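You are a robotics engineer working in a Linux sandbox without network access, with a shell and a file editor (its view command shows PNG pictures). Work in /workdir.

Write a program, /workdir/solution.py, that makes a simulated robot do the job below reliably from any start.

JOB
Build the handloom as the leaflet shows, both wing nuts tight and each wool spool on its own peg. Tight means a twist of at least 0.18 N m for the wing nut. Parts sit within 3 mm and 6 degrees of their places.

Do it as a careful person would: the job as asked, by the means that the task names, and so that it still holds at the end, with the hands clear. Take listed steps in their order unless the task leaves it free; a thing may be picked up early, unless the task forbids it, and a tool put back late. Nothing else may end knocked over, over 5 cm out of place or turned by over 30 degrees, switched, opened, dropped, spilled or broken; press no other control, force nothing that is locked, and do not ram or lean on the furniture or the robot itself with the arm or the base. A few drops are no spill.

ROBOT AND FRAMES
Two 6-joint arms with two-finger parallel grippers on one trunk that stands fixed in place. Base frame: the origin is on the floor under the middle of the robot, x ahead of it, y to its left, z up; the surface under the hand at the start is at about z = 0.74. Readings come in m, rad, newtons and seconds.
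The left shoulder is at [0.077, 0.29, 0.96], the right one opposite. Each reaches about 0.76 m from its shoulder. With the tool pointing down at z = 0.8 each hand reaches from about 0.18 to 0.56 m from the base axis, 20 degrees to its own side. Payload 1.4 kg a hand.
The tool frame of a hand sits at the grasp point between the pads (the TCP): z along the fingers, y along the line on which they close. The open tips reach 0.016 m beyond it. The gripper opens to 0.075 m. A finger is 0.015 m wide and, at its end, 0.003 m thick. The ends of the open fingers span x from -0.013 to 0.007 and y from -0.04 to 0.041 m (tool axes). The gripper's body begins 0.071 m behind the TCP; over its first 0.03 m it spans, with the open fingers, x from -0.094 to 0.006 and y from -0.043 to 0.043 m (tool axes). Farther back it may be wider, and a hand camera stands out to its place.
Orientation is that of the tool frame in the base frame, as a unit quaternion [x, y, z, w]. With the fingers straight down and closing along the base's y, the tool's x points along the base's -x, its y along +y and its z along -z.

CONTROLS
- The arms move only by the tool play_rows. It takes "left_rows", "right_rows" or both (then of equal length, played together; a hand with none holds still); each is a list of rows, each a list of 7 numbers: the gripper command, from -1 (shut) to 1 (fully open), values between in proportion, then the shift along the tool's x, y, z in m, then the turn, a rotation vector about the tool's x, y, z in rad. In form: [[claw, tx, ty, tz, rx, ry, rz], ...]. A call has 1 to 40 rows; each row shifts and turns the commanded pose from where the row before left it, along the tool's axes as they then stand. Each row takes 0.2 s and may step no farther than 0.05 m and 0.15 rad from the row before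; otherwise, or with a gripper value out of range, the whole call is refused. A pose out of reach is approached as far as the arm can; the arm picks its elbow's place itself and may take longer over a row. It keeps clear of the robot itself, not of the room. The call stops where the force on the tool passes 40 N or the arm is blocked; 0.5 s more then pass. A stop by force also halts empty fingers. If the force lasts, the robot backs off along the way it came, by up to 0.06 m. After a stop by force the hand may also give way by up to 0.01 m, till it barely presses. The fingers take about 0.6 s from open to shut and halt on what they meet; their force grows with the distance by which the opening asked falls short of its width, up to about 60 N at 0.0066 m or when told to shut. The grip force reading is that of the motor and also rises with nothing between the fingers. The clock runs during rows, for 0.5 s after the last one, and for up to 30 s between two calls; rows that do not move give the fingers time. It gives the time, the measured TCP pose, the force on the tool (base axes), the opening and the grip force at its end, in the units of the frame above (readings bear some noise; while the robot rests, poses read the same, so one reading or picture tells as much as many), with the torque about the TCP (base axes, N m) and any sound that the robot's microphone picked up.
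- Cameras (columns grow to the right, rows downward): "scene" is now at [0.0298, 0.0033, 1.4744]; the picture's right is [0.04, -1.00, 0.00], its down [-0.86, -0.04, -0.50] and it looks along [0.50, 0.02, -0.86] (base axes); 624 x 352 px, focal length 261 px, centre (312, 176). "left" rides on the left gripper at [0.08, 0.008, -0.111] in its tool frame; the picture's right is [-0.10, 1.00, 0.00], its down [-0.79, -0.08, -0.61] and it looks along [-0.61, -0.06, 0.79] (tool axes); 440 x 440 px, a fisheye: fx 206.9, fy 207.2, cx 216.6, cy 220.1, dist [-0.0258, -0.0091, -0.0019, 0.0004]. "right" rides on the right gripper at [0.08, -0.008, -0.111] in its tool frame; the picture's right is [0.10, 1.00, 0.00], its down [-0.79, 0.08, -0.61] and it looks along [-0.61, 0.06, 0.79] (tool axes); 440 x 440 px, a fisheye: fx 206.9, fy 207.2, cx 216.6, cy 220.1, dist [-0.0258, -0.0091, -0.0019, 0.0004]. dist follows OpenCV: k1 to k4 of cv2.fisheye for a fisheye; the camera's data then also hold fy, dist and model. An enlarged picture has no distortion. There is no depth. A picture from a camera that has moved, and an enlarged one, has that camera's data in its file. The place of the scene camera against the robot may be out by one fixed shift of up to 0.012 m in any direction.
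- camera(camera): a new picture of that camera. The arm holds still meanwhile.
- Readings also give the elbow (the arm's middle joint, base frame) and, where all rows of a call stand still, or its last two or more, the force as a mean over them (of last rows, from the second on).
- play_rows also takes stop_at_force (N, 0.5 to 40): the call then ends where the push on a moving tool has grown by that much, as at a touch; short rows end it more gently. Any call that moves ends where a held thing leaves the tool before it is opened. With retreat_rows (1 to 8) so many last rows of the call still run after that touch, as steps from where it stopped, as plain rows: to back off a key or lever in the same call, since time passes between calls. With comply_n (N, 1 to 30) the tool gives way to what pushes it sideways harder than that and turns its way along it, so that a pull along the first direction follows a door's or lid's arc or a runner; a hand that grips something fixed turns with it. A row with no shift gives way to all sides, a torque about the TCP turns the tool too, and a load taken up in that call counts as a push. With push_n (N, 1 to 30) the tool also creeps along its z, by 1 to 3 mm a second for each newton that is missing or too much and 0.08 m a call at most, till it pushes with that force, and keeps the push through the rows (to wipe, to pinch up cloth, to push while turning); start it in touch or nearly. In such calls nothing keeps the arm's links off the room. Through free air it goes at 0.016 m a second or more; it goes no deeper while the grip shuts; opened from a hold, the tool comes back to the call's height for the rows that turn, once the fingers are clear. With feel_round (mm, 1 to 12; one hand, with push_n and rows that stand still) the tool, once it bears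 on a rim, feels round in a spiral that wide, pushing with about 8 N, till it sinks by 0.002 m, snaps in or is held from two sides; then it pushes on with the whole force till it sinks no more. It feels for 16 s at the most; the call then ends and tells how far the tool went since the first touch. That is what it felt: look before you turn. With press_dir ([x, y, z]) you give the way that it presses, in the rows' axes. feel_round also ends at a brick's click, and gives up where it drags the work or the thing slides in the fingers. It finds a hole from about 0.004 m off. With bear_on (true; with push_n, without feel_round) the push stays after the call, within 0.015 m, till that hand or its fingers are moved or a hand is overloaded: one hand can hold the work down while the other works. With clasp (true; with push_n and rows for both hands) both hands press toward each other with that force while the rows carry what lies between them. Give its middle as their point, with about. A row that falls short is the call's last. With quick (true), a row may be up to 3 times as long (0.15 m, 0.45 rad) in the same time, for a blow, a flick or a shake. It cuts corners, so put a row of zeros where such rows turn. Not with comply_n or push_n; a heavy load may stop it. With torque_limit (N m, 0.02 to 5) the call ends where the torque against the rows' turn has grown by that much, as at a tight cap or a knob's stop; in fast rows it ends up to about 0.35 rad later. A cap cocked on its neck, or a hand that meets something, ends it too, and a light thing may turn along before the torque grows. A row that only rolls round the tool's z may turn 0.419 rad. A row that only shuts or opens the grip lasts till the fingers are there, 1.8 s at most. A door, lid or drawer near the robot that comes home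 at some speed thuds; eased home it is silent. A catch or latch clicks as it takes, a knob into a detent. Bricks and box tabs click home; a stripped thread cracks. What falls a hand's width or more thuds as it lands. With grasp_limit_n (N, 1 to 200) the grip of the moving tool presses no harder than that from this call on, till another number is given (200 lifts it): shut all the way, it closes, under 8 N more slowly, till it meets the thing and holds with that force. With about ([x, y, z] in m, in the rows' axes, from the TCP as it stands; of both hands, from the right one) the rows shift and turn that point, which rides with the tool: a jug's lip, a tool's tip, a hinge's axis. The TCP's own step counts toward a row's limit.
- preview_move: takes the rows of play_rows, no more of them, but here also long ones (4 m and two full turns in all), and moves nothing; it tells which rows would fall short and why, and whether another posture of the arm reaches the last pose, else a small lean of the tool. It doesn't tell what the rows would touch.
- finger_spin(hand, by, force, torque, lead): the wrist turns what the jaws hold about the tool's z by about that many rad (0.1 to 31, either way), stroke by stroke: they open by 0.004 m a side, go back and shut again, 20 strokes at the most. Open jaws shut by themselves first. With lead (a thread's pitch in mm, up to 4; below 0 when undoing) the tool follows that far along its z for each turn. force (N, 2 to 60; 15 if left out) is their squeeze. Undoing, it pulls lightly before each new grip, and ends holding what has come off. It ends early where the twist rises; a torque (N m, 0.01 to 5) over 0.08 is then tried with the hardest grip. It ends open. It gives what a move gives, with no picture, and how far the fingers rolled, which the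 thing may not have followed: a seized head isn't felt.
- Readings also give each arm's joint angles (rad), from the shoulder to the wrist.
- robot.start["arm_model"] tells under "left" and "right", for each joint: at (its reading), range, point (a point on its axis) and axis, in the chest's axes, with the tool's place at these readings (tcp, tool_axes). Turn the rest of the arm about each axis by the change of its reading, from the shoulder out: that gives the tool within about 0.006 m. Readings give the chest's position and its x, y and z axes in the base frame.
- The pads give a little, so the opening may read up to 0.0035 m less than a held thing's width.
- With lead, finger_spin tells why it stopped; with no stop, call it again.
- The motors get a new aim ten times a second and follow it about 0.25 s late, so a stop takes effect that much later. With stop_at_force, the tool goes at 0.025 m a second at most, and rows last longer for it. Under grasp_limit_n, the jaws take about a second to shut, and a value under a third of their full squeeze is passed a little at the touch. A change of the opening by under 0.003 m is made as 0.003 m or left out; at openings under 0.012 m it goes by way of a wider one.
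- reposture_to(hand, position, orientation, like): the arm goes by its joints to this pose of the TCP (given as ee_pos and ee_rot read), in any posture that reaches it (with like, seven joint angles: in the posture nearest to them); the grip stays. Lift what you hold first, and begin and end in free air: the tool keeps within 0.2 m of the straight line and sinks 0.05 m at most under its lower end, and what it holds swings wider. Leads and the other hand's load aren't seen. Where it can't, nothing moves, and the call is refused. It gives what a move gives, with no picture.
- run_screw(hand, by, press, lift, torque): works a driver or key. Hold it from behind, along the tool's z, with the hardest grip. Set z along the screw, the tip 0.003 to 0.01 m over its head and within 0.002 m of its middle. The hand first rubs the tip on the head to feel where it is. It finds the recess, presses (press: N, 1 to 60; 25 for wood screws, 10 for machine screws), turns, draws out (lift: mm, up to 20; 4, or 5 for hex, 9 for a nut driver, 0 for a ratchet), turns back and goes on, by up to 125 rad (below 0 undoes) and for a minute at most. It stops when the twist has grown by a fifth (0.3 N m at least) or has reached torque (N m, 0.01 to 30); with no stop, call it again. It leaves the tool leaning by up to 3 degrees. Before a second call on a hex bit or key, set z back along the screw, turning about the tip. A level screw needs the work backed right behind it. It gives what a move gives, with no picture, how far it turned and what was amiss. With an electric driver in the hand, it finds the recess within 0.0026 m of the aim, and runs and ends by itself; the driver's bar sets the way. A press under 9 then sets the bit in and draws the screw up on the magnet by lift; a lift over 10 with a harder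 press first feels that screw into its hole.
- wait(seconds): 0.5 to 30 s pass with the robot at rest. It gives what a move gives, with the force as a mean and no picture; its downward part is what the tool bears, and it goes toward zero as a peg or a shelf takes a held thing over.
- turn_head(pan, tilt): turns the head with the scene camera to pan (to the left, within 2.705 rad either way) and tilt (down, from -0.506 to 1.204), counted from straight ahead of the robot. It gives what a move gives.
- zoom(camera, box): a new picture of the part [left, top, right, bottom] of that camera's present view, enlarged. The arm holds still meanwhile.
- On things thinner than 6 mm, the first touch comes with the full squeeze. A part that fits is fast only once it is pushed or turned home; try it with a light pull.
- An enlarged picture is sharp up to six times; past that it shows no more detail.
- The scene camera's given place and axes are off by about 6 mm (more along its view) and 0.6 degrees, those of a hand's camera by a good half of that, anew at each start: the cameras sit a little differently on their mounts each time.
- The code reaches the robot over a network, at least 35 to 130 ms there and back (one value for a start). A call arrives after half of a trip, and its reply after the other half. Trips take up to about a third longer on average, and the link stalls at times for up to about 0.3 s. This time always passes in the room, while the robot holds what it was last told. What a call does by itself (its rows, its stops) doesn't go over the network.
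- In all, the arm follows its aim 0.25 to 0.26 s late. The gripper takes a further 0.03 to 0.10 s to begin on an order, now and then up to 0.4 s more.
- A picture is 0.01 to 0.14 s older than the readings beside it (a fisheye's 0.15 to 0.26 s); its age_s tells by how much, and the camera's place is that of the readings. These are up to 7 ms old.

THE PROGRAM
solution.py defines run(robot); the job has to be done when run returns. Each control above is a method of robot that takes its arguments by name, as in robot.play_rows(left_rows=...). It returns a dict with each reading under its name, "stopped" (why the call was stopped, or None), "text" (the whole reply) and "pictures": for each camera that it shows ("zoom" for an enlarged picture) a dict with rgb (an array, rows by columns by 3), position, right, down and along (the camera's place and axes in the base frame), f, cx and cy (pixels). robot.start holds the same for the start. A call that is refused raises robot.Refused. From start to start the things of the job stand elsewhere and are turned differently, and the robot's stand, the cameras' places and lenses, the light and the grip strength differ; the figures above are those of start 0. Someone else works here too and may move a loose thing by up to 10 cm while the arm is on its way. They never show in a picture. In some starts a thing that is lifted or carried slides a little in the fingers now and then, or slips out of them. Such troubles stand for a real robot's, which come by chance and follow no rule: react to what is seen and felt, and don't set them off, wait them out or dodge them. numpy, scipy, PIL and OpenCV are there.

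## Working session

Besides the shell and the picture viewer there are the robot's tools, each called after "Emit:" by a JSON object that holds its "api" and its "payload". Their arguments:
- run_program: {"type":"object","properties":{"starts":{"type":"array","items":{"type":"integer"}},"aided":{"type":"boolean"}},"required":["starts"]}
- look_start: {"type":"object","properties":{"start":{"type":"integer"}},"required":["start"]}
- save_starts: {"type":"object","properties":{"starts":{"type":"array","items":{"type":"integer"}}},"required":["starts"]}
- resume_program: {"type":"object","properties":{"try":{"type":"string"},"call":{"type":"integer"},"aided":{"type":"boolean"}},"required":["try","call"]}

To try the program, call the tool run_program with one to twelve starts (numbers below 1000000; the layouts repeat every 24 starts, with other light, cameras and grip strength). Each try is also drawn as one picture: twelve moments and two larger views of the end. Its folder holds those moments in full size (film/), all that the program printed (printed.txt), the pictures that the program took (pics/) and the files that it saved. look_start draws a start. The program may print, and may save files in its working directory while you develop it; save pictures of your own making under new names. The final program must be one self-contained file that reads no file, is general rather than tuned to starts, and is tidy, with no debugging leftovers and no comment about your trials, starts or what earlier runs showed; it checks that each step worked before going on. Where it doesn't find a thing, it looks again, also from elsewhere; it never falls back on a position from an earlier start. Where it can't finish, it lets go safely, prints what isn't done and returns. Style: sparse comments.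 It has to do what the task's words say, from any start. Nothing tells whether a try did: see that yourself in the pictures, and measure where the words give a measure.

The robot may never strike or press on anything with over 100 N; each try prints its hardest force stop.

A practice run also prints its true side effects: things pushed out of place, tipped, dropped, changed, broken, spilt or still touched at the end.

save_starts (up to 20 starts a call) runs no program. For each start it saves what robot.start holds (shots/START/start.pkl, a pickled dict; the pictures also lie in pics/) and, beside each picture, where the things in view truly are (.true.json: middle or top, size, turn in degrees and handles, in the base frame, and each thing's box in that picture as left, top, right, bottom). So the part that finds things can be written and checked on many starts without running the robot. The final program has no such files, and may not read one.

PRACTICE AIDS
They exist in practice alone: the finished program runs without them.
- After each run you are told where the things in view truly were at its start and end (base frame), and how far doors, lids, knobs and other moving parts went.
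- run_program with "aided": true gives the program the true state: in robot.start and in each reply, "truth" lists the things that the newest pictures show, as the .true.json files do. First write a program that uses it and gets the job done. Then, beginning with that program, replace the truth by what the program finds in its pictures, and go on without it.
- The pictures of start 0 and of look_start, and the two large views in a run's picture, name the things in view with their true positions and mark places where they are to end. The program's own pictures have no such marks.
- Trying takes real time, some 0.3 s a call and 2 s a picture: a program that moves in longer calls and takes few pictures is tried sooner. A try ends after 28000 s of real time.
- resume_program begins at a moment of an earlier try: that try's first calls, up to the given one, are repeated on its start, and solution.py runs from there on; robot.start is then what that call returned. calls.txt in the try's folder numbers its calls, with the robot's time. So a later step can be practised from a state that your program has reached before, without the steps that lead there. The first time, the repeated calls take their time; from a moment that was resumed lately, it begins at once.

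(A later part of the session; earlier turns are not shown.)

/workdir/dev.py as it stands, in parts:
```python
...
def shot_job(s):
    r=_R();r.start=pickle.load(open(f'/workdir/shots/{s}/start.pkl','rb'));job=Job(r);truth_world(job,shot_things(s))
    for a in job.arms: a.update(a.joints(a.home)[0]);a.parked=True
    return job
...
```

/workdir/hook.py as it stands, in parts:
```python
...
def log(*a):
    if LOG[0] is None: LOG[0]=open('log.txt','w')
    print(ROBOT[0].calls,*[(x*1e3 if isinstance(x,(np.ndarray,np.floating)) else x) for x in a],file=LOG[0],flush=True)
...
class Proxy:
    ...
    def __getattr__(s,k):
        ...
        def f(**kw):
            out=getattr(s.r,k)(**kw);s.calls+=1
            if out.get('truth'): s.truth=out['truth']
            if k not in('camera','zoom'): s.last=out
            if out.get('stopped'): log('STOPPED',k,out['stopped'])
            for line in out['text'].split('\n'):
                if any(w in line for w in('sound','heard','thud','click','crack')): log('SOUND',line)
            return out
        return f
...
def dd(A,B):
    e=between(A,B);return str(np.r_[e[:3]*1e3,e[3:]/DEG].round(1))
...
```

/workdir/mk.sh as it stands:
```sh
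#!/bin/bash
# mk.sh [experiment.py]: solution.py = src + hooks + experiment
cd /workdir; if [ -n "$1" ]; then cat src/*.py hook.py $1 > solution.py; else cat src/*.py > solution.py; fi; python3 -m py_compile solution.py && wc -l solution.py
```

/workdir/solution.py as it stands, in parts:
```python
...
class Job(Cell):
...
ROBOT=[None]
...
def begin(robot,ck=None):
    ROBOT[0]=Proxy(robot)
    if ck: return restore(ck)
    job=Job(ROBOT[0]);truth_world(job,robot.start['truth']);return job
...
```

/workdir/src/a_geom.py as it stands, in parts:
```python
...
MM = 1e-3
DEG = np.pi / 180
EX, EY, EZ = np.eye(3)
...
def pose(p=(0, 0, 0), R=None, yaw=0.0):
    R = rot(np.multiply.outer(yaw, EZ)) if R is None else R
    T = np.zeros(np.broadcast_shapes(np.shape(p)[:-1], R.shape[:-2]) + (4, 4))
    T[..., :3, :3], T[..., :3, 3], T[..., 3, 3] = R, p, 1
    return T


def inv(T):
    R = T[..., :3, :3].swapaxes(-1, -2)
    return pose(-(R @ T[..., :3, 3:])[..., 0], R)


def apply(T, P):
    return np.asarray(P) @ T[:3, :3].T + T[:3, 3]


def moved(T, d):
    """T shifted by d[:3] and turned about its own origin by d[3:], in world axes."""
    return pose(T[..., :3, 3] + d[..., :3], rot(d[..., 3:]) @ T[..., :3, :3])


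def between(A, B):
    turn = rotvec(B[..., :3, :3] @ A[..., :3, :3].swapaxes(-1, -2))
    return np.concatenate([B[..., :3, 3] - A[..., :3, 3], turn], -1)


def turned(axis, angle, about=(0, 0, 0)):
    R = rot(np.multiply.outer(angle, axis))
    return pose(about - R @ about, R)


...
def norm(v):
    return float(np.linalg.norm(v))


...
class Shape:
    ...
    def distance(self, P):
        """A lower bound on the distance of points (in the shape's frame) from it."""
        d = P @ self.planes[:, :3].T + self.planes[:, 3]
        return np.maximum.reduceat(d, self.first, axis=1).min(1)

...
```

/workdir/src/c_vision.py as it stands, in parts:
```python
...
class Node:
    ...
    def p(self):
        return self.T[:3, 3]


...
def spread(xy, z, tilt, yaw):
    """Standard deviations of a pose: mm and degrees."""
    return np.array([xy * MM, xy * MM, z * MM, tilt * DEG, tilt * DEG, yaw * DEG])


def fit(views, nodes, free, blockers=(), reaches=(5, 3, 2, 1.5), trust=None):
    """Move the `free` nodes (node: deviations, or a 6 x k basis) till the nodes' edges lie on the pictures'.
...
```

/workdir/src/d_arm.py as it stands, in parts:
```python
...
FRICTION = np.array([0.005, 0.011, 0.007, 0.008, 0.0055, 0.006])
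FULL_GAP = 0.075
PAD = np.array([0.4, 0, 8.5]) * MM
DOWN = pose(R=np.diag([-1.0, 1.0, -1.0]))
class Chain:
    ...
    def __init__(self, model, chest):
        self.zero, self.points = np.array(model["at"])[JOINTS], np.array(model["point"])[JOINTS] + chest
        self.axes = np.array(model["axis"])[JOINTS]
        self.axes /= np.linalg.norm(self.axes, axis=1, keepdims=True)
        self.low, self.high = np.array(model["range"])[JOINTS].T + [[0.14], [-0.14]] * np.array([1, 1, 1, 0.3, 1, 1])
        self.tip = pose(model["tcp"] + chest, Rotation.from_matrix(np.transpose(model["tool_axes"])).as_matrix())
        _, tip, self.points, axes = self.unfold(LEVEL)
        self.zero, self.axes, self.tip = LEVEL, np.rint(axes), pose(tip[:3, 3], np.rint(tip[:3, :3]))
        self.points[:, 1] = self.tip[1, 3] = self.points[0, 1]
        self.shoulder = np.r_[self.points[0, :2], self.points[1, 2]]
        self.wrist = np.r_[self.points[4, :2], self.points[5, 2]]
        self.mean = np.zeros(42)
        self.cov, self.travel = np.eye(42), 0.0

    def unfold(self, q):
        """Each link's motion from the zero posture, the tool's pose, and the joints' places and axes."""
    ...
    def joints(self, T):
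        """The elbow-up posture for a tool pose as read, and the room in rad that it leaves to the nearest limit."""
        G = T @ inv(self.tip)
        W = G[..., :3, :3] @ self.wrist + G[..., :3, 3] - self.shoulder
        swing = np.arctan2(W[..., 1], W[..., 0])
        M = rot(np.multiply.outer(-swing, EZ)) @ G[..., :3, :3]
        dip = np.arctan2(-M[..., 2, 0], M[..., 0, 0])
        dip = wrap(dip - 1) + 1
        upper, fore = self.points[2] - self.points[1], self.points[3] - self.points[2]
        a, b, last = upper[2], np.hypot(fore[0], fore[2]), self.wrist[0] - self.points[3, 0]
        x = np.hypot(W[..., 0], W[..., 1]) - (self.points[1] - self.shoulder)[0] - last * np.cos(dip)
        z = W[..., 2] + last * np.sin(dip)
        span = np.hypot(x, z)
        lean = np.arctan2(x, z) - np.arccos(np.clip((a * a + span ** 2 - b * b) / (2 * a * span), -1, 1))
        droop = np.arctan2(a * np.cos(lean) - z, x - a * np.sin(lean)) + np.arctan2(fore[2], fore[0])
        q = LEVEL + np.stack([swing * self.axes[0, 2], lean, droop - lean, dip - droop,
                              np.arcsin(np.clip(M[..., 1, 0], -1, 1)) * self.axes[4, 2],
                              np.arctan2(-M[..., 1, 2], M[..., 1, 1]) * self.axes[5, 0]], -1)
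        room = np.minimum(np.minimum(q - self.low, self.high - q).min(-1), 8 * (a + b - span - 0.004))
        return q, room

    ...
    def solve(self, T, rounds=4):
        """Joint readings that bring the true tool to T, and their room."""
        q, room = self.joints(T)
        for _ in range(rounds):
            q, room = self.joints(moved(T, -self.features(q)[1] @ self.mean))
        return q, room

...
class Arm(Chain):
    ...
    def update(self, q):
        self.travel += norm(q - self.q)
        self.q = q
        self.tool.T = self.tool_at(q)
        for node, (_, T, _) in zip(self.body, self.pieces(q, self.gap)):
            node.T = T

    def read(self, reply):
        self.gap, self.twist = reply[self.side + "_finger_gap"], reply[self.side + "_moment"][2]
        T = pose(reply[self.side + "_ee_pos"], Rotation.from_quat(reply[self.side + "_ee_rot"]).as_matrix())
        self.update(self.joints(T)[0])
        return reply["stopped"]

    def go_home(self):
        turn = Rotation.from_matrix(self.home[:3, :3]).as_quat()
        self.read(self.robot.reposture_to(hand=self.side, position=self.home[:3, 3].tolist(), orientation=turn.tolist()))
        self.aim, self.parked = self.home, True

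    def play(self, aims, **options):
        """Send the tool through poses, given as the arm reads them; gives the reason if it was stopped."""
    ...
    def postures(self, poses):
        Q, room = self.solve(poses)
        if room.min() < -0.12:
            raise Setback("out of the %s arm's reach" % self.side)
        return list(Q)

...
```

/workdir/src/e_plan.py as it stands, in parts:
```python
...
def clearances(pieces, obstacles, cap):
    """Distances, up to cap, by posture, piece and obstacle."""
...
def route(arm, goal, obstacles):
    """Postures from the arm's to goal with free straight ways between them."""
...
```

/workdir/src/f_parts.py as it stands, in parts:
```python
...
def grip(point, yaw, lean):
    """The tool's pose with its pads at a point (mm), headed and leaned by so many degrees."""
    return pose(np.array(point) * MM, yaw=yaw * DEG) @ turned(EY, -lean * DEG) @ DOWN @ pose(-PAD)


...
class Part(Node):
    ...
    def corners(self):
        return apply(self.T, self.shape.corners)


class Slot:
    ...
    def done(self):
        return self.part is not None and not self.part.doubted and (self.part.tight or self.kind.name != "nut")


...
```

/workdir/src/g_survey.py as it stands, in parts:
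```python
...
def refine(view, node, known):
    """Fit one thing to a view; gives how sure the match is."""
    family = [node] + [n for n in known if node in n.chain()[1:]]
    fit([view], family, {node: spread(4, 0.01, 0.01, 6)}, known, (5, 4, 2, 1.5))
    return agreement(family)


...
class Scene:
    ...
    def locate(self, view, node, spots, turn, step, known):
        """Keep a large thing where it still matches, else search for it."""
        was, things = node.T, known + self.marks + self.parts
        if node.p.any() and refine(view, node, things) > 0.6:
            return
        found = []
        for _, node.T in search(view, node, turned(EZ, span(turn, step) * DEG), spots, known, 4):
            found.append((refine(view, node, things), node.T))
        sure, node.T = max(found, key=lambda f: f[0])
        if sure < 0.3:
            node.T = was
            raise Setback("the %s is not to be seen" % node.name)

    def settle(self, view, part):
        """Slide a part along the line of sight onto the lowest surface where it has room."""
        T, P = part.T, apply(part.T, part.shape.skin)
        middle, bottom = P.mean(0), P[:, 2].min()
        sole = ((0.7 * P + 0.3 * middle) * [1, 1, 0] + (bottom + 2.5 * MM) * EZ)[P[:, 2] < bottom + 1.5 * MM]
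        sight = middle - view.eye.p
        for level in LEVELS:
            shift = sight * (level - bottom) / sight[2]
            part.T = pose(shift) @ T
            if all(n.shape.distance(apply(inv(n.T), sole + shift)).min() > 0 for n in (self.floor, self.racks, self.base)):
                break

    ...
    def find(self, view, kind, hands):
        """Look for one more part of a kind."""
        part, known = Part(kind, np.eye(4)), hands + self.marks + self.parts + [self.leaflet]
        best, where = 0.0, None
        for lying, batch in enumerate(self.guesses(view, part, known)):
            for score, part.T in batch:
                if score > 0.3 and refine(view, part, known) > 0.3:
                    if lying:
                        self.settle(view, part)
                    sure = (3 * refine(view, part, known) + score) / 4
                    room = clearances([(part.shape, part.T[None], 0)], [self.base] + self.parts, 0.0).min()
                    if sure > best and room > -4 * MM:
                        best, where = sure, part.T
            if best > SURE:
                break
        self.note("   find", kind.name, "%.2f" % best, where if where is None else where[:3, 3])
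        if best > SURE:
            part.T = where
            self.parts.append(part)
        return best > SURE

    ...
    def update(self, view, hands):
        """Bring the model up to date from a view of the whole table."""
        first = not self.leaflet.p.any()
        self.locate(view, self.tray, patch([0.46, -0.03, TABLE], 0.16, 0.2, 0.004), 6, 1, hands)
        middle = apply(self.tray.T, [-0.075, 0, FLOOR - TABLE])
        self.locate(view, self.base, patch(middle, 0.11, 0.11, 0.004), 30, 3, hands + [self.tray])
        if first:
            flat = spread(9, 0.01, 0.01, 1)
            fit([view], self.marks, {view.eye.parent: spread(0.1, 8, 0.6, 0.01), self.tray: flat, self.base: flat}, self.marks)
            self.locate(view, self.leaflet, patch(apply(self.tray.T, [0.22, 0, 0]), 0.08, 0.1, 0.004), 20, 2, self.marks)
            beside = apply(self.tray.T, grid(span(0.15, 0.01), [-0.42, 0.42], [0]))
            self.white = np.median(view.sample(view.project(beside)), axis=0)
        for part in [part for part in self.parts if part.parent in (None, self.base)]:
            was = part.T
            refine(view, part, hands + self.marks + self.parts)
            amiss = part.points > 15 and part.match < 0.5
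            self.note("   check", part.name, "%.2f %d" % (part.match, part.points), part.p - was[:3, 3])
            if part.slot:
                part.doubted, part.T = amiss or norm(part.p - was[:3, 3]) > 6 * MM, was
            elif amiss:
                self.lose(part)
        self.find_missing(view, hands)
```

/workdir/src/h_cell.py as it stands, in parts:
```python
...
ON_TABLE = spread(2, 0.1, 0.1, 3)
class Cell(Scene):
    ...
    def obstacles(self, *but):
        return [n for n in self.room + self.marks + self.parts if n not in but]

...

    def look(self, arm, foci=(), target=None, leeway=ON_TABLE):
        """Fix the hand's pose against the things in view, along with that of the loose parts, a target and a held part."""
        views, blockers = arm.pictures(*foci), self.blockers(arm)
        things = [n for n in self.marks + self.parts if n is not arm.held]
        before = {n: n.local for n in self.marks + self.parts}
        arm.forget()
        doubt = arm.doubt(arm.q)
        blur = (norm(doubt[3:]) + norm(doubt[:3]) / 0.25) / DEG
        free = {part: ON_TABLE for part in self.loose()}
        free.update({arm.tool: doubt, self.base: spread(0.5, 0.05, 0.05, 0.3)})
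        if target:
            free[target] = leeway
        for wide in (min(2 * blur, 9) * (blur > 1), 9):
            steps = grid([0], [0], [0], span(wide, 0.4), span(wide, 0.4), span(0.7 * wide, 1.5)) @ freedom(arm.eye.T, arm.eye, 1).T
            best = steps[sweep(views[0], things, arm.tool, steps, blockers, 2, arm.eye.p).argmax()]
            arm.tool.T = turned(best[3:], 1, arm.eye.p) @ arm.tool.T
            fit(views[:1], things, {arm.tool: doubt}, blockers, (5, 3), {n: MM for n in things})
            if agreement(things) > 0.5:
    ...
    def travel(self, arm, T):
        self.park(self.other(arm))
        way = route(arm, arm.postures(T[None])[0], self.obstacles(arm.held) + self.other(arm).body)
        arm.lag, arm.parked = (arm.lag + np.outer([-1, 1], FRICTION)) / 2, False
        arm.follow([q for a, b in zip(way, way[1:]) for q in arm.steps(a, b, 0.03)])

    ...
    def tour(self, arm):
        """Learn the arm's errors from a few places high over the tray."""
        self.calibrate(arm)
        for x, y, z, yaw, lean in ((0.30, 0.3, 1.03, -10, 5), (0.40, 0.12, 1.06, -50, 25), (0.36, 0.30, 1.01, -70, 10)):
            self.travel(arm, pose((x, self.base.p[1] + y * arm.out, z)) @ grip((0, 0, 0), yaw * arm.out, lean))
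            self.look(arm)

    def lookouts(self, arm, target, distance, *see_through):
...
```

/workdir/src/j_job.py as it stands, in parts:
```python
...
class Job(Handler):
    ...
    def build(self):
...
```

```bash
cd /workdir && pkill -f /tmp/p.py; cat /tmp/a.txt | tail -n +2; cat > x/full.py <<'EOF'
@guarded
def run(robot):
    job=begin(robot)
    try: job.build()
    finally: print([s.name for s in job.slots if not s.done()],sum(s.setbacks for s in job.slots),ROBOT[0].calls)
EOF
./mk.sh x/full.py; python3 -m pyflakes solution.py 2>/dev/null | head; df -h /workdir | tail -1; free -m
```

```text
1862 solution.py
/dev/vda        252G  2.8G   79G   4% /
               total        used        free      shared  buff/cache   available
Mem:            3984         320        3571          13         315        3664
Swap:              0           0           0
```

Emit:
{"api": "run_program", "payload": {"starts": [0,1,2,6,9,13], "aided": true}}

```text
start 0: the program ran to its end; ended at 68 s after 66 calls; force stops 0; side effects: none; picture: runs/029_start0/film.png
truly, at the start (base frame, m): loom post middle [0.454, -0.19, 0.846], turned -90.0 degrees; forked bracket middle [0.488, 0.186, 0.756], turned -136.0 degrees; loom post middle [0.526, -0.19, 0.846], turned -90.0 degrees; forked bracket middle [0.446, 0.342, 0.756], turned 96.0 degrees; thick lower beam middle [0.528, 0.01, 0.765], turned -90.0 degrees; heddle rod middle [0.405, -0.309, 0.761], turned 0.0 degrees; dark top beam middle [0.458, 0.01, 0.762], turned -90.0 degrees; red wool spool middle [0.417, 0.285, 0.771], turned -95.0 degrees; blue wool spool middle [0.287, 0.35, 0.771], turned 112.0 degrees; cream wool spool middle [0.527, 0.345, 0.771], turned -80.0 degrees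; orange wool spool middle [0.316, 0.278, 0.771], turned 155.0 degrees; wing nut middle [0.269, -0.184, 0.756], turned 97.0 degrees; wing nut middle [0.337, -0.199, 0.756], turned -147.0 degrees; loom base middle [0.33, 0.01, 0.774], turned -90.0 degrees; blue tray middle [0.405, 0.01, 0.753], turned -90.0 degrees; loom leaflet middle [0.71, 0.019, 0.873], turned -91.0 degrees
truly, at the end (base frame, m): loom post middle [0.454, -0.19, 0.846], turned -90.0 degrees; forked bracket middle [0.488, 0.186, 0.756], turned -136.0 degrees; loom post middle [0.526, -0.19, 0.846], turned -90.0 degrees; forked bracket middle [0.446, 0.342, 0.756], turned 96.0 degrees; thick lower beam middle [0.528, 0.01, 0.765], turned -90.0 degrees; heddle rod middle [0.405, -0.309, 0.761], turned 0.0 degrees; dark top beam middle [0.458, 0.01, 0.762], turned -90.0 degrees; red wool spool middle [0.417, 0.285, 0.771], turned -95.0 degrees; blue wool spool middle [0.287, 0.35, 0.771], turned 112.0 degrees; cream wool spool middle [0.527, 0.345, 0.771], turned -80.0 degrees; orange wool spool middle [0.316, 0.278, 0.771], turned 155.0 degrees; wing nut middle [0.269, -0.184, 0.756], turned 97.0 degrees; wing nut middle [0.337, -0.199, 0.756], turned -147.0 degrees
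['left post', 'right post', 'lower beam', 'right bracket', 'left bracket', 'heddle rod', 'top beam', 'left wing nut', 'right wing nut', 'red spool', 'blue spool', 'cream spool', 'orange spool'] 5 66
EXC Setback('no way to bring the left post')

start 1: the program ran to its end; ended at 62 s after 66 calls; force stops 0; side effects: none; picture: runs/029_start1/film.png
truly, at the start (base frame, m): loom post middle [0.554, -0.29, 0.846], turned -90.0 degrees; forked bracket middle [0.589, 0.097, 0.756], turned -88.0 degrees; loom post middle [0.626, -0.29, 0.846], turned -90.0 degrees; forked bracket middle [0.584, 0.197, 0.756], turned 89.0 degrees; thick lower beam middle [0.628, -0.09, 0.765], turned -90.0 degrees; heddle rod middle [0.505, -0.409, 0.761], turned 0.0 degrees; dark top beam middle [0.558, -0.09, 0.762], turned -90.0 degrees; red wool spool middle [0.454, 0.093, 0.771], turned -155.0 degrees; blue wool spool middle [0.359, 0.108, 0.771], turned 104.0 degrees; cream wool spool middle [0.354, 0.222, 0.771], turned -59.0 degrees; orange wool spool middle [0.497, 0.256, 0.771], turned 134.0 degrees; wing nut middle [0.503, -0.32, 0.756], turned -28.0 degrees; wing nut middle [0.482, -0.51, 0.75], turned 68.0 degrees; loom base middle [0.43, -0.09, 0.774], turned -90.0 degrees; blue tray middle [0.505, -0.09, 0.753], turned -90.0 degrees
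truly, at the end (base frame, m): loom post middle [0.554, -0.29, 0.846], turned -90.0 degrees; forked bracket middle [0.589, 0.097, 0.756], turned -88.0 degrees; loom post middle [0.626, -0.29, 0.846], turned -90.0 degrees; forked bracket middle [0.584, 0.197, 0.756], turned 89.0 degrees; thick lower beam middle [0.628, -0.09, 0.765], turned -90.0 degrees; heddle rod middle [0.505, -0.409, 0.761], turned 0.0 degrees; dark top beam middle [0.558, -0.09, 0.762], turned -90.0 degrees; red wool spool middle [0.454, 0.093, 0.771], turned -155.0 degrees; blue wool spool middle [0.359, 0.108, 0.771], turned 104.0 degrees; cream wool spool middle [0.354, 0.222, 0.771], turned -59.0 degrees; orange wool spool middle [0.497, 0.256, 0.771], turned 134.0 degrees; wing nut middle [0.503, -0.32, 0.756], turned -28.0 degrees; wing nut middle [0.482, -0.51, 0.75], turned 68.0 degrees
['left post', 'right post', 'lower beam', 'right bracket', 'left bracket', 'heddle rod', 'top beam', 'left wing nut', 'right wing nut', 'red spool', 'blue spool', 'cream spool', 'orange spool'] 5 66
EXC Setback('no way to bring the left post')

start 2: the program ran to its end; ended at 62 s after 66 calls; force stops 0; side effects: none; picture: runs/029_start2/film.png
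truly, at the start (base frame, m): loom post middle [0.504, -0.24, 0.846], turned -90.0 degrees; forked bracket middle [0.357, 0.291, 0.756], turned -88.0 degrees; loom post middle [0.576, -0.24, 0.846], turned -90.0 degrees; forked bracket middle [0.586, 0.277, 0.756], turned 84.0 degrees; thick lower beam middle [0.578, -0.04, 0.765], turned -90.0 degrees; heddle rod middle [0.455, -0.359, 0.761], turned 0.0 degrees; dark top beam middle [0.508, -0.04, 0.762], turned -90.0 degrees; red wool spool middle [0.559, 0.171, 0.771], turned -108.0 degrees; blue wool spool middle [0.369, 0.204, 0.771], turned 172.0 degrees; cream wool spool middle [0.453, 0.184, 0.771], turned -150.0 degrees; orange wool spool middle [0.259, 0.166, 0.765], turned 146.0 degrees; wing nut middle [0.308, -0.284, 0.756], turned -46.0 degrees; wing nut middle [0.582, -0.308, 0.756], turned 109.0 degrees
truly, at the end (base frame, m): loom post middle [0.504, -0.24, 0.846], turned -90.0 degrees; forked bracket middle [0.357, 0.291, 0.756], turned -88.0 degrees; loom post middle [0.576, -0.24, 0.846], turned -90.0 degrees; forked bracket middle [0.586, 0.277, 0.756], turned 84.0 degrees; thick lower beam middle [0.578, -0.04, 0.765], turned -90.0 degrees; heddle rod middle [0.455, -0.359, 0.761], turned 0.0 degrees; dark top beam middle [0.508, -0.04, 0.762], turned -90.0 degrees; red wool spool middle [0.559, 0.171, 0.771], turned -108.0 degrees; blue wool spool middle [0.369, 0.204, 0.771], turned 172.0 degrees; cream wool spool middle [0.453, 0.184, 0.771], turned -150.0 degrees; orange wool spool middle [0.259, 0.166, 0.765], turned 146.0 degrees; wing nut middle [0.308, -0.284, 0.756], turned -46.0 degrees; wing nut middle [0.582, -0.308, 0.756], turned 109.0 degrees
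['left post', 'right post', 'lower beam', 'right bracket', 'left bracket', 'heddle rod', 'top beam', 'left wing nut', 'right wing nut', 'red spool', 'blue spool', 'cream spool', 'orange spool'] 5 66
EXC Setback('no way to bring the left post')

start 6: the program ran to its end; ended at 34 s after 29 calls; force stops 0; side effects: none; picture: runs/029_start6/film.png
truly, at the start (base frame, m): loom post middle [0.504, -0.34, 0.846], turned -90.0 degrees; forked bracket middle [0.537, 0.047, 0.756], turned 77.0 degrees; loom post middle [0.576, -0.34, 0.846], turned -90.0 degrees; forked bracket middle [0.504, 0.19, 0.756], turned -173.0 degrees; thick lower beam middle [0.578, -0.14, 0.765], turned -90.0 degrees; heddle rod middle [0.455, -0.459, 0.761], turned 0.0 degrees; dark top beam middle [0.508, -0.14, 0.762], turned -90.0 degrees; red wool spool middle [0.429, 0.193, 0.771], turned 25.0 degrees; blue wool spool middle [0.404, 0.05, 0.771], turned 157.0 degrees; cream wool spool middle [0.371, 0.117, 0.771], turned -176.0 degrees; orange wool spool middle [0.53, 0.113, 0.771], turned 81.0 degrees; wing nut middle [0.341, -0.592, 0.75], turned -123.0 degrees; wing nut middle [0.45, -0.413, 0.756], turned 127.0 degrees; loom base middle [0.38, -0.14, 0.774], turned -90.0 degrees; blue tray middle [0.455, -0.14, 0.753], turned -90.0 degrees; brass weight of 500 g middle [0.55, 0.65, 0.779], turned 90.0 degrees
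truly, at the end (base frame, m): loom post middle [0.504, -0.34, 0.846], turned -90.0 degrees; forked bracket middle [0.537, 0.047, 0.756], turned 77.0 degrees; loom post middle [0.576, -0.34, 0.846], turned -90.0 degrees; forked bracket middle [0.504, 0.19, 0.756], turned -173.0 degrees; thick lower beam middle [0.578, -0.14, 0.765], turned -90.0 degrees; heddle rod middle [0.455, -0.459, 0.761], turned 0.0 degrees; dark top beam middle [0.508, -0.14, 0.762], turned -90.0 degrees; red wool spool middle [0.429, 0.193, 0.771], turned 25.0 degrees; blue wool spool middle [0.404, 0.05, 0.771], turned 157.0 degrees; cream wool spool middle [0.371, 0.117, 0.771], turned -176.0 degrees; orange wool spool middle [0.53, 0.113, 0.771], turned 81.0 degrees; wing nut middle [0.341, -0.592, 0.75], turned -123.0 degrees; wing nut middle [0.45, -0.413, 0.756], turned 127.0 degrees
EXC Setback('the right arm fell short: None')

start 9: the program ran to its end; ended at 62 s after 66 calls; force stops 0; side effects: none; picture: runs/029_start9/film.png
truly, at the start (base frame, m): loom post middle [0.504, -0.24, 0.846], turned -90.0 degrees; forked bracket middle [0.564, 0.297, 0.756], turned -99.0 degrees; loom post middle [0.576, -0.24, 0.846], turned -90.0 degrees; forked bracket middle [0.492, 0.277, 0.756], turned 171.0 degrees; thick lower beam middle [0.578, -0.04, 0.765], turned -90.0 degrees; heddle rod middle [0.455, -0.359, 0.761], turned 0.0 degrees; dark top beam middle [0.508, -0.04, 0.762], turned -90.0 degrees; red wool spool middle [0.314, 0.242, 0.771], turned 145.0 degrees; blue wool spool middle [0.459, 0.154, 0.771], turned -158.0 degrees; cream wool spool middle [0.433, 0.306, 0.771], turned -17.0 degrees; orange wool spool middle [0.703, 0.231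, 0.765], turned 99.0 degrees; wing nut middle [0.431, -0.503, 0.75], turned -14.0 degrees; wing nut middle [0.264, -0.243, 0.75], turned -45.0 degrees; brass weight of 500 g middle [0.55, 0.75, 0.779], turned 90.0 degrees
truly, at the end (base frame, m): loom post middle [0.504, -0.24, 0.846], turned -90.0 degrees; forked bracket middle [0.564, 0.297, 0.756], turned -99.0 degrees; loom post middle [0.576, -0.24, 0.846], turned -90.0 degrees; forked bracket middle [0.492, 0.277, 0.756], turned 171.0 degrees; thick lower beam middle [0.578, -0.04, 0.765], turned -90.0 degrees; heddle rod middle [0.455, -0.359, 0.761], turned 0.0 degrees; dark top beam middle [0.508, -0.04, 0.762], turned -90.0 degrees; red wool spool middle [0.314, 0.242, 0.771], turned 145.0 degrees; blue wool spool middle [0.459, 0.154, 0.771], turned -158.0 degrees; cream wool spool middle [0.433, 0.306, 0.771], turned -17.0 degrees; orange wool spool middle [0.703, 0.231, 0.765], turned 99.0 degrees; wing nut middle [0.431, -0.503, 0.75], turned -14.0 degrees; wing nut middle [0.264, -0.243, 0.75], turned -45.0 degrees
['left post', 'right post', 'lower beam', 'right bracket', 'left bracket', 'heddle rod', 'top beam', 'left wing nut', 'right wing nut', 'red spool', 'blue spool', 'cream spool', 'orange spool'] 5 66
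EXC Setback('no way to bring the left post')

start 13: the program ran to its end; ended at 70 s after 66 calls; force stops 0; side effects: none; picture: runs/029_start13/film.png
truly, at the start (base frame, m): loom post middle [0.504, -0.24, 0.846], turned -90.0 degrees; forked bracket middle [0.474, 0.165, 0.756], turned 108.0 degrees; loom post middle [0.576, -0.24, 0.846], turned -90.0 degrees; forked bracket middle [0.709, 0.237, 0.75], turned -174.0 degrees; thick lower beam middle [0.578, -0.04, 0.765], turned -90.0 degrees; heddle rod middle [0.455, -0.359, 0.761], turned 0.0 degrees; dark top beam middle [0.508, -0.04, 0.762], turned -90.0 degrees; red wool spool middle [0.305, 0.295, 0.771], turned -107.0 degrees; blue wool spool middle [0.501, 0.304, 0.771], turned -39.0 degrees; cream wool spool middle [0.373, 0.188, 0.771], turned -148.0 degrees; orange wool spool middle [0.572, 0.252, 0.771], turned -139.0 degrees; wing nut middle [0.309, -0.295, 0.756], turned -24.0 degrees; loom base middle [0.38, -0.04, 0.774], turned -90.0 degrees; blue tray middle [0.455, -0.04, 0.753], turned -90.0 degrees
truly, at the end (base frame, m): loom post middle [0.504, -0.24, 0.846], turned -90.0 degrees; forked bracket middle [0.474, 0.165, 0.756], turned 108.0 degrees; loom post middle [0.576, -0.24, 0.846], turned -90.0 degrees; forked bracket middle [0.709, 0.237, 0.75], turned -174.0 degrees; thick lower beam middle [0.578, -0.04, 0.765], turned -90.0 degrees; heddle rod middle [0.455, -0.359, 0.761], turned 0.0 degrees; dark top beam middle [0.508, -0.04, 0.762], turned -90.0 degrees; red wool spool middle [0.305, 0.295, 0.771], turned -107.0 degrees; blue wool spool middle [0.501, 0.304, 0.771], turned -39.0 degrees; cream wool spool middle [0.373, 0.188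, 0.771], turned -148.0 degrees; orange wool spool middle [0.572, 0.252, 0.771], turned -139.0 degrees; wing nut middle [0.669, -0.32, 0.75], turned 107.0 degrees; wing nut middle [0.309, -0.295, 0.756], turned -24.0 degrees
['left post', 'right post', 'lower beam', 'right bracket', 'left bracket', 'heddle rod', 'top beam', 'left wing nut', 'right wing nut', 'red spool', 'blue spool', 'cream spool', 'orange spool'] 5 66
EXC Setback('no way to bring the left post')
```

```bash
cd /workdir; head -40 runs/029_start0/log.txt | cut -c1-220; echo; tail -22 runs/029_start6/log.txt | cut -c1-200
```

```text
10    find post 0.77 [ 528.78 -195.28  747.02]
10    find post 0.77 [ 528.77 -195.28  747.02]
10    find lower beam 0.92 [529.48   4.76 753.7 ]
10    find top beam 0.84 [459.19   4.11 753.7 ]
10    find rod 0.85 [ 408.51 -315.15  761.04]
10    find spool 0.88 [417.07 279.68 744.1 ]
10    find spool 0.88 [315.82 271.75 744.1 ]
10    find spool 0.78 [286.13 343.48 744.1 ]
10    find spool 0.75 [526.82 340.29 744.1 ]
10    find bracket 0.85 [500.09 167.52 746.  ]
10    find bracket 0.84 [427.75 333.8  746.  ]
10    find nut 0.79 [ 340.02 -205.76  746.  ]
10    find nut 0.73 [ 271.81 -191.16  746.  ]
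17   move r 15 miss [-0.1  2.4  0.3  0.3  0.2 -0.7] F [5.15, -0.42, 3.19] gap 16.1
18 look r agree 0.92 tool [-0.6 -6.4  2.5 -0.8  3.4 -0.5] base [-0.93  0.52]    1.4s
19   move r 9 miss [-0.   2.4 -3.8  0.1  0.2 -0.1] F [-3.77, -2.03, -3.12] gap 16.1
20 look r agree 0.89 tool [-0.7 -3.9  0.3  0.2  0.7  0.3] base [-1.26  0.08]    1.4s
21   move r 8 miss [ 0.2 -0.7  0.6 -0.1  0.  -0.4] F [4.5, 1.6, 1.9] gap 16.1
22 look r agree 0.86 tool [ 1.9 -0.5 -1.1 -0.2  0.2  0.4] base [-0.49  0.23]    1.6s
29   move r 25 miss [-1.4  1.8 -0.9  0.6 -0.   0. ] F [-0.01, 3.64, -1.67] gap 16.1
31   move l 14 miss [ 1.9  1.  -0.1 -0.2 -0.2  0. ] F [4.81, 0.69, 2.84] gap 16.3
32 look l agree 0.88 tool [-3.6 -0.4 -1.7 -1.4  1.8  0.7] base [-0.15 -0.51]    1.4s
33   move l 9 miss [-1.7  2.1 -1.7  0.5  0.5  0.2] F [-4.8, 3.2, -3.1] gap 16.3
34 look l agree 0.87 tool [ 0.6 -2.5  3.   0.8 -0.5  0.7] base [-0.58 -0.06]    1.1s
35   move l 8 miss [ 2.4 -1.2  0.7  0.  -0.2 -0. ] F [5.27, -0.98, 2.7] gap 16.3
36 look l agree 0.88 tool [-0.6 -5.1 -1.  -0.2 -0.1 -0.5] base [-0.21 -0.34]    1.3s
36 step left post
36 CHECKPOINT left post t=52 real=70
36 SETBACK left post no way to bring the left post
36 step left post
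37   move l 25 miss [-1.1  0.3  0.8 -0.3 -0.1  0. ] F [-0.73, -4.04, -2.28] gap 16.3
45    check post 0.86 100 [ 2.64  0.89 -0.  ]
45    check post 0.88 177 [ 2.27  0.9  -0.  ]
45    check lower beam 0.99 242 [ 2.96 -0.63  0.  ]
45    check top beam 0.93 198 [ 3.68 -0.26 -0.  ]
45    check rod 0.43 132 [ 3.52 -1.44  0.  ]
45    check red spool 0.98 78 [4.4  0.21 0.  ]
45    check orange spool 0.98 76 [4.41 0.34 0.  ]
45    check blue spool 0.93 80 [ 4.26 -0.05  0.  ]
45    check cream spool 0.92 84 [ 3.71 -0.39  0.  ]

  File "solution.py", line 1712, in prepare
    self.tour(arm)
    ~~~~~~~~~^^^^^
  File "solution.py", line 1315, in tour
    self.travel(arm, pose((x, self.base.p[1] + y * arm.out, z)) @ grip((0, 0, 0), yaw * arm.out, lean))
    ~~~~~~~~~~~^^^^^^^^^^^^^^^^^^^^^^^^^^^^^^^^^^^^^^^^^^^^^^^^^^^^^^^^^^^^^^^^^^^^^^^^^^^^^^^^^^^^^^^^
  File "solution.py", line 1301, in travel
    self.park(self.other(arm))
    ~~~~~~~~~^^^^^^^^^^^^^^^^^
  File "solution.py", line 1308, in park
    self.travel(arm, arm.home)
    ~~~~~~~~~~~^^^^^^^^^^^^^^^
  File "solution.py", line 1304, in travel
    arm.follow([q for a, b in zip(way, way[1:]) for q in arm.steps(a, b, 0.03)])
    ~~~~~~~~~~^^^^^^^^^^^^^^^^^^^^^^^^^^^^^^^^^^^^^^^^^^^^^^^^^^^^^^^^^^^^^^^^^^
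  File "solution.py", line 1843, in follow
    try: return _follow(self,path,**kw)
                ~~~~~~~^^^^^^^^^^^^^^^^
  File "solution.py", line 738, in follow
    raise Setback("the %s arm fell short: %s" % (self.side, why))
<run_path>.Setback: the right arm fell short: None
```

```bash
cd /workdir && grep -v find runs/029_start6/log.txt | head -12 | cut -c1-200; ./py - <<'EOF'
from dev import *
job=shot_job(6);a=job.arms[1];print(a.low,a.high,a.joints(a.home))
x,y,z,yaw,lean=0.36, 0.30, 1.01, -70, 10
T=pose((x,job.base.p[1]-y,z))@grip((0,0,0),-yaw,lean);a.update(a.solve(T)[0]);print(a.solve(T))
w=route(a,a.joints(a.home)[0],job.obstacles()+job.arms[0].body);print(w)
EOF
ls runs/029_start6; tail -5 runs/029_start6/calls.txt
```

```text
17   move r 14 miss [ 1.7 -1.2 -2.   0.1  0.2 -0.1] F [2.77, -1.98, 1.25] gap 16.2
18 look r agree 0.83 tool [  5.6 -11.6   3.1  -0.7  -3.2   0.8] base [ 0.17 -0.03]    1.7s
19   move r 8 miss [-0.9 -3.  -3.4 -0.1  0.4  0.2] F [-3.45, -0.47, -2.53] gap 16.2
20 look r agree 0.88 tool [-1.3  3.2 -1.3 -0.6 -0.  -0.1] base [-0.34 -0.91]    1.0s
21   move r 7 miss [14.4 34.2  6.6  1.3 -2.6 -4.9] F [4.2, -0.2, 3.4] gap 16.2
22 look r agree 0.88 tool [ 1.9 -0.3  1.4  0.4 -0.7  0.1] base [-0.41  0.  ]    1.2s
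29   move r 24 miss [ 4.3 51.3 -8.4  1.9 -2.3 -4.5] F [1.65, -4.67, 2.2] gap 16.2
29 Traceback (most recent call last):
  File "solution.py", line 1854, in run
    try: f(robot)
         ~^^^^^^^
  File "solution.py", line 1860, in run
[-2.44 -1.4   0.17 -1.49  0.17 -1.92] [2.88 1.92 2.91 1.49 2.97 1.92] (array([-1.35,  0.3 ,  1.39,  1.44,  1.57, -0.15]), np.float64(0.050092239273572536))
(array([-0.4 ,  0.24,  1.38,  1.53,  1.4 , -1.62]), np.float64(-0.034761003247485434))
[[-0.4   0.24  1.38  1.53  1.4  -1.62]
 [-1.35  0.3   1.39  1.44  1.57 -0.15]]
calls.txt
film
film.png
log.txt
o
pics
printed.txt
solution.py
25 26.4 s zoom
26 28.3 s play_rows
27 28.3 s camera
28 28.4 s zoom
29 34.4 s play_rows
```

```bash
cd /workdir && python3 - <<'EOF'
def sub(path, a, b):
    s=open(path).read(); assert s.count(a)==1,(path,a,s.count(a)); open(path,'w').write(s.replace(a,b))
f='src/d_arm.py'
sub(f,'''        room = np.minimum(np.minimum(q - self.low, self.high - q).min(-1), 8 * (a + b - span - 0.004))
        return q, room''','''        room = np.minimum(q - self.low, self.high - q)
        room = np.minimum(room, room * LIMIT.max() / LIMIT).min(-1)
        return q, np.minimum(room, 8 * (a + b - span - 0.016))''')
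sub(f,"+ [[0.14], [-0.14]] * np.array([1, 1, 1, 0.3, 1, 1])","+ [LIMIT, -LIMIT]")
sub(f,"FULL_GAP = 0.075\n","LIMIT = np.array([0.14, 0.14, 0.14, 0.045, 0.14, 0.14])\nFULL_GAP = 0.075\n")
sub(f,"if room.min() < -0.12:","if room.min() < -0.1:")
f='src/g_survey.py'
sub(f,'''        middle, bottom = P.mean(0), P[:, 2].min()
        sole = ((0.7 * P + 0.3 * middle) * [1, 1, 0] + (bottom + 2.5 * MM) * EZ)[P[:, 2] < bottom + 1.5 * MM]''','''        middle, bottom = P.mean(0), part.corners()[:, 2].min()
        sole = ((0.7 * P + 0.3 * middle) * [1, 1, 0] + (bottom + 2.5 * MM) * EZ)[P[:, 2] < P[:, 2].min() + 1.5 * MM]''')
sub(f,'''                    room = clearances([(part.shape, part.T[None], 0)], [self.base] + self.parts, 0.0).min()
                    if sure > best and room > -4 * MM:
''','''                    core = apply(part.T, 0.7 * part.shape.skin + 0.3 * part.shape.middle)
                    if sure > best and all((n.shape.distance(apply(inv(n.T), core)) < 0).mean() < 0.1 for n in self.parts):
''')
sub(f,'''        if node.p.any() and refine(view, node, things) > 0.6:
            return
''','''        if node.p.any() and refine(view, node, things) > 0.5:
            if norm(between(was, node.T) * [1, 1, 1, 0, 0, 0.15]) < 4 * MM:
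                node.T = was
            return
''')
sub(f,'''        first = not self.leaflet.p.any()
''','''        first = not self.leaflet.p.any()
        if not first:
            things = self.marks + [part for part in self.parts if part not in hands]
            fit([view], things, {view.eye.parent: spread(5, 8, 0.5, 0.3)}, things + hands, (6, 4, 2, 1.5))
''')
f='src/h_cell.py'
sub(f,'''(0.36, 0.30, 1.01, -70, 10)):
            self.travel(arm, pose((x, self.base.p[1] + y * arm.out, z)) @ grip((0, 0, 0), yaw * arm.out, lean))
            self.look(arm)
''','''(0.36, 0.30, 1.01, -70, 20)):
            T = pose((x, self.base.p[1] + y * arm.out, z)) @ grip((0, 0, 0), yaw * arm.out, lean)
            if arm.solve(T)[1] > 0:
                self.travel(arm, T)
                self.look(arm, play=2.5)
''')
sub(f,"target=None, leeway=ON_TABLE):","target=None, leeway=ON_TABLE, play=0.5):")
sub(f,"self.base: spread(0.5, 0.05, 0.05, 0.3)","self.base: spread(play, 0.05, 0.05, 0.6 * play)")
sub('hook.py',"            for line in out['text'].split('\\n'):\n","            s.text=out['text']\n            for line in out['text'].split('\\n'):\n                if any(w in line for w in('short','reach','could')): log('TEXT',line)\n")
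EOF
grep -n "span - 0" src/d_arm.py; ./py /tmp/sv.py 0 13 2 | cut -c1-200;  cat > x/t1.py <<'EOF'
@guarded
def run(robot):
    ROBOT[0]=Proxy(robot);job=Job(ROBOT[0]);arm=job.arms[1];arm.go_home();log(ROBOT[0].text)
    def show(tag):
        log(tag,dd(arm.aim,arm.unfold(arm.q)[1]),arm.q.tolist(),ROBOT[0].last['stopped'],'|',ROBOT[0].text[:400].split('time_s')[0])
    for name,d in (('up',[0,0,0.02,0,0,0]),('out',[0.01,-0.04,0,0,0,0])):
        arm.go_home();A=arm.aim
        P=[moved(A,np.array(d)*k) for k in range(1,13)]
        log([(arm.joints(T)[0][[2,3]].round(2).tolist(),round(float(arm.joints(T)[1]),2)) for T in P])
        log(ROBOT[0].preview_move(right_rows=[[1]+(A[:3,:3].T@d[:3]).tolist()+[0,0,0]]*12)['text'])
        arm.play(P);show(name);arm.play(P[::-1]+[A]);show('back')
    arm.go_home();A=arm.aim@turned(EY,-50*DEG);arm.play([A]);log(arm.joints(A))
    for k in range(1,60):
        T=pose(np.array([0.003,-0.0095,0])*k)@A
        if arm.joints(T)[1]<0.35: arm.play([T]*2);log(k,'room %.2f'%arm.joints(T)[1]);show('far')
        if arm.joints(T)[1]<-0.25: break
EOF
./mk.sh x/t1.py
```

```text
64:        return q, np.minimum(room, 8 * (a + b - span - 0.016))
== 0 8.8 s [0.79 0.55 0.81] leaflet 0.23 [213.55  11.25   0.  ] -1 off [ 0.29  5.12 -0.  ] 13 0.78 0.72 0.91 0.86 0.84 0.90 0.89 0.76 0.76 0.85 0.81 0.76 0.71
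   pos 4/-0 | pos 5/0 | low 4/0 | top 4/0 | rod 6/0 | red 2/0 | ora 2/-0 | cre 2/-0 | blu 1/-0 | bra 1/1 | bra 3/-0 | nut 5/0 | nut 5/1
== 13 5.6 s [0.79 0.52 0.87] leaflet 0.38 [198.01  -0.74   0.  ] -0 off [12.79 -5.91 -0.  ] 12 0.80 0.77 0.86 0.86 0.84 0.85 0.84 0.78 0.77 0.89 0.81 0.74 0.54
   pos 3/-0 | pos 1/-1 | low 1/-0 | top 2/-0 | rod 2/0 | ora 3/0 | cre 5/0 | blu 4/-0 | red 5/0 | bra 3/-0 | bra 3/-0 | nut 2/-0
== 2 4.9 s [0.63 0.65 0.89] leaflet 0.40 [234.2   -3.99   0.  ] 2 off [ -5.61 -18.15  -0.  ] 13 0.75 0.72 0.86 0.85 0.85 0.88 0.86 0.85 0.73 0.89 0.84 0.76 0.74
   pos 3/-1 | pos 4/-0 | low 4/0 | top 3/0 | rod 3/1 | red 4/0 | cre 3/0 | blu 2/-0 | ora 1/-0 | bra 4/1 | bra 6/0 | nut 3/0 | nut 4/0
1884 solution.py
```

Emit:
{"api": "run_program", "payload": {"starts": [0], "aided": true}}

```text
start 0: the program ran to its end; ended at 25 s after 21 calls; force stops 0; side effects: none; picture: runs/030_start0/film.png
truly, at the start (base frame, m): loom post middle [0.454, -0.19, 0.846], turned -90.0 degrees; forked bracket middle [0.488, 0.186, 0.756], turned -136.0 degrees; loom post middle [0.526, -0.19, 0.846], turned -90.0 degrees; forked bracket middle [0.446, 0.342, 0.756], turned 96.0 degrees; thick lower beam middle [0.528, 0.01, 0.765], turned -90.0 degrees; heddle rod middle [0.405, -0.309, 0.761], turned 0.0 degrees; dark top beam middle [0.458, 0.01, 0.762], turned -90.0 degrees; red wool spool middle [0.417, 0.285, 0.771], turned -95.0 degrees; blue wool spool middle [0.287, 0.35, 0.771], turned 112.0 degrees; cream wool spool middle [0.527, 0.345, 0.771], turned -80.0 degrees; orange wool spool middle [0.316, 0.278, 0.771], turned 155.0 degrees; wing nut middle [0.269, -0.184, 0.756], turned 97.0 degrees; wing nut middle [0.337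, -0.199, 0.756], turned -147.0 degrees; loom base middle [0.33, 0.01, 0.774], turned -90.0 degrees; blue tray middle [0.405, 0.01, 0.753], turned -90.0 degrees; loom leaflet middle [0.71, 0.019, 0.873], turned -91.0 degrees
truly, at the end (base frame, m): loom post middle [0.454, -0.19, 0.846], turned -90.0 degrees; forked bracket middle [0.488, 0.186, 0.756], turned -136.0 degrees; loom post middle [0.526, -0.19, 0.846], turned -90.0 degrees; forked bracket middle [0.446, 0.342, 0.756], turned 96.0 degrees; thick lower beam middle [0.528, 0.01, 0.765], turned -90.0 degrees; heddle rod middle [0.405, -0.309, 0.761], turned 0.0 degrees; dark top beam middle [0.458, 0.01, 0.762], turned -90.0 degrees; red wool spool middle [0.417, 0.285, 0.771], turned -95.0 degrees; blue wool spool middle [0.287, 0.35, 0.771], turned 112.0 degrees; cream wool spool middle [0.527, 0.345, 0.771], turned -80.0 degrees; orange wool spool middle [0.316, 0.278, 0.771], turned 155.0 degrees; wing nut middle [0.269, -0.184, 0.756], turned 97.0 degrees; wing nut middle [0.337, -0.199, 0.756], turned -147.0 degrees; loom base middle [0.33, 0.01, 0.774], turned -90.0 degrees; blue tray middle [0.405, 0.01, 0.753], turned -90.0 degrees; loom leaflet middle [0.71, 0.019, 0.873], turned -91.0 degrees
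```

```bash
cd /workdir && cut -c1-420 runs/030_start0/log.txt | sed 's/\([0-9]\.[0-9][0-9]\)[0-9]*/\1/g'
```

```text
1 time_s: 2.2
left_ee_pos: [0.30, 0.13, 0.97]
left_ee_rot: [0.00, 1.0, -0.00, 0.00]
left_force: [-0.2, -0.7, 0.0]
left_moment: [0.02, 0.04, -0.01]
left_finger_gap: 0.07
left_grasp_force: 0.0
left_joint angles: [0.50, 0.21, 0.0, 1.62, 1.29, 1.56, 0.50]
left_elbow: [0.12, 0.26, 1.21]
right_ee_pos: [0.12, -0.60, 0.99]
right_ee_rot: [0.56, 0.82, 0.0, -0.00]
right_force: [2.2, -5.6, 0.9]
right_moment: [-0.09, 0.04, -0.08]
right_finger_gap: 0.07
right_grasp_force: 0.0
right_joint angles: [-1.34, 0.32, 0.0, 1.38, 1.43, 1.57, -0.14]
right_elbow: [0.08, -0.40, 1.21]
chest position: [0.00, -0.00, 0.96]
chest axes: [[1.0, -0.00, 0.0], [0.00, 1.0, 0.0], [0.0, 0.0, 1.0]]
head pan, tilt: [0.04, 1.04]
2 [([1.3, 1.53], -0.11), ([1.19, 1.62], -0.39), ([1.06, 1.71], -0.69), ([0.9, 1.82], -1.03), ([0.69, 1.96], -1.45), ([0.24, 2.21], -2.25), ([0.24, 2.24], -2.32), ([0.24, 2.26], -2.39), ([0.24, 2.28], -2.46), ([0.24, 2.3], -2.52), ([0.24, 2.32], -2.58), ([0.24, 2.34], -2.63)]
3 TEXT right hand would fall short: row 2, 3, 4, 5, 6, 7, 8, 9, 10, 11, 12 (row 2: joint 4 at its end (1 is at the shoulder); short by 0.01 m and 0.0 rad; no clear posture reaches the last pose from here)
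3 right hand would fall short: row 2, 3, 4, 5, 6, 7, 8, 9, 10, 11, 12 (row 2: joint 4 at its end (1 is at the shoulder); short by 0.01 m and 0.0 rad; no clear posture reaches the last pose from here)
4 TEXT right hand out of reach, approached as far as the arm can: row 2 (row 2: joint 4 at its end (1 is at the shoulder); short by 0.01 m and 0.0 rad)
4 up [  -0.4   -0.3 -224.     0.5    0.5   -0.2] [-1.35, 0.32, 1.30, 1.52, 1.57, -0.14] None | 
5 back [  -0.3   -3.  -213.2   -0.8    0.3   -0.1] [-1.35, 0.53, 1.96, 0.63, 1.57, -0.15] None | 
6 [([1.14, 1.52], -0.08), ([0.77, 1.66], -0.51), ([0.24, 1.88], -1.23), ([0.24, 1.85], -1.11), ([0.24, 1.81], -1.0), ([0.24, 1.78], -1.13), ([0.24, 1.76], -1.42), ([0.24, 1.73], -1.73), ([0.24, 1.71], -2.03), ([0.24, 1.69], -2.34), ([0.24, 1.67], -2.65), ([0.24, 1.66], -2.96)]
7 TEXT right hand would fall short: row 2, 3, 4, 5, 6, 7, 8, 9, 10, 11, 12 (row 2: joint 4 at its end (1 is at the shoulder); short by 0.03 m and 0.0 rad; no clear posture reaches the last pose from here)
7 right hand would fall short: row 2, 3, 4, 5, 6, 7, 8, 9, 10, 11, 12 (row 2: joint 4 at its end (1 is at the shoulder); short by 0.03 m and 0.0 rad; no clear posture reaches the last pose from here)
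8 TEXT right hand out of reach, approached as far as the arm can: row 2 (row 2: joint 4 at its end (1 is at the shoulder); short by 0.02 m and 0.0 rad)
8 out [-107.5  430.1    0.5   -0.9    0.2   -0.2] [-1.34, 0.51, 1.08, 1.52, 1.57, -0.14] None | 
9 TEXT right hand out of reach, approached as far as the arm can: row 8 (row 8: joint 4 at its end (1 is at the shoulder); short by 0.01 m and 0.0 rad)
9 back [-55.1 209.5  -3.1  -0.6   0.3   0.1] [-1.40, -0.54, 2.14, 1.52, 1.57, -0.20] None | 
11 (array([-1.46, -0.47,  2.31,  0.45,  1.38, -0.17]), np.float64(0.60))
12 27 room 0.32
12 far [-1.5  1.4  3.2 -0.9 -0.1  0.4] [-1.35, 0.57, 1.20, 0.47, 1.45, -0.10] None | 
13 28 room 0.25
13 far [-1.7  0.6  2.3 -0.7 -0.1  0.6] [-1.35, 0.62, 1.12, 0.51, 1.44, -0.10] None | 
14 29 room 0.18
14 far [-1.   0.7  5.1 -0.8 -0.   0.6] [-1.34, 0.67, 1.03, 0.55, 1.45, -0.10] None | 
15 30 room 0.11
15 far [-1.7  0.7  5.1 -0.8 -0.   0.6] [-1.34, 0.72, 0.94, 0.58, 1.45, -0.10] None | 
16 31 room 0.04
16 far [-0.8 -0.5  5.7 -0.8 -0.   0.6] [-1.34, 0.79, 0.82, 0.64, 1.45, -0.10] None | 
17 32 room -0.03
17 far [-1.5  0.2  6.7 -1.  -0.1  0.6] [-1.34, 0.86, 0.70, 0.69, 1.45, -0.10] None | 
18 33 room -0.10
18 far [-1.2 -0.8  6.5 -1.  -0.1  0.6] [-1.34, 0.97, 0.49, 0.78, 1.45, -0.10] None | 
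19 TEXT right hand out of reach, approached as far as the arm can: row 1 (row 1: the arm is stretched; short by 0.00 m and 0.0 rad)
19 34 room -0.17
19 far [-2.7  4.5  5.4 -0.9 -0.1  0.7] [-1.34, 1.06, 0.31, 0.87, 1.45, -0.10] None | 
20 TEXT right hand out of reach, approached as far as the arm can: row 1 (row 1: the arm is stretched; short by 0.01 m and 0.0 rad)
20 35 room -0.24
20 far [-5.6 14.   5.7 -1.  -0.2  0.6] [-1.34, 1.04, 0.36, 0.84, 1.45, -0.09] None | 
21 TEXT right hand out of reach, approached as far as the arm can: row 1 (row 1: the arm is stretched; short by 0.00 m and 0.0 rad)
21 36 room -0.31
21 far [-8.2 22.8  5.  -1.  -0.2  0.6] [-1.34, 1.05, 0.33, 0.85, 1.45, -0.09] None | 
```

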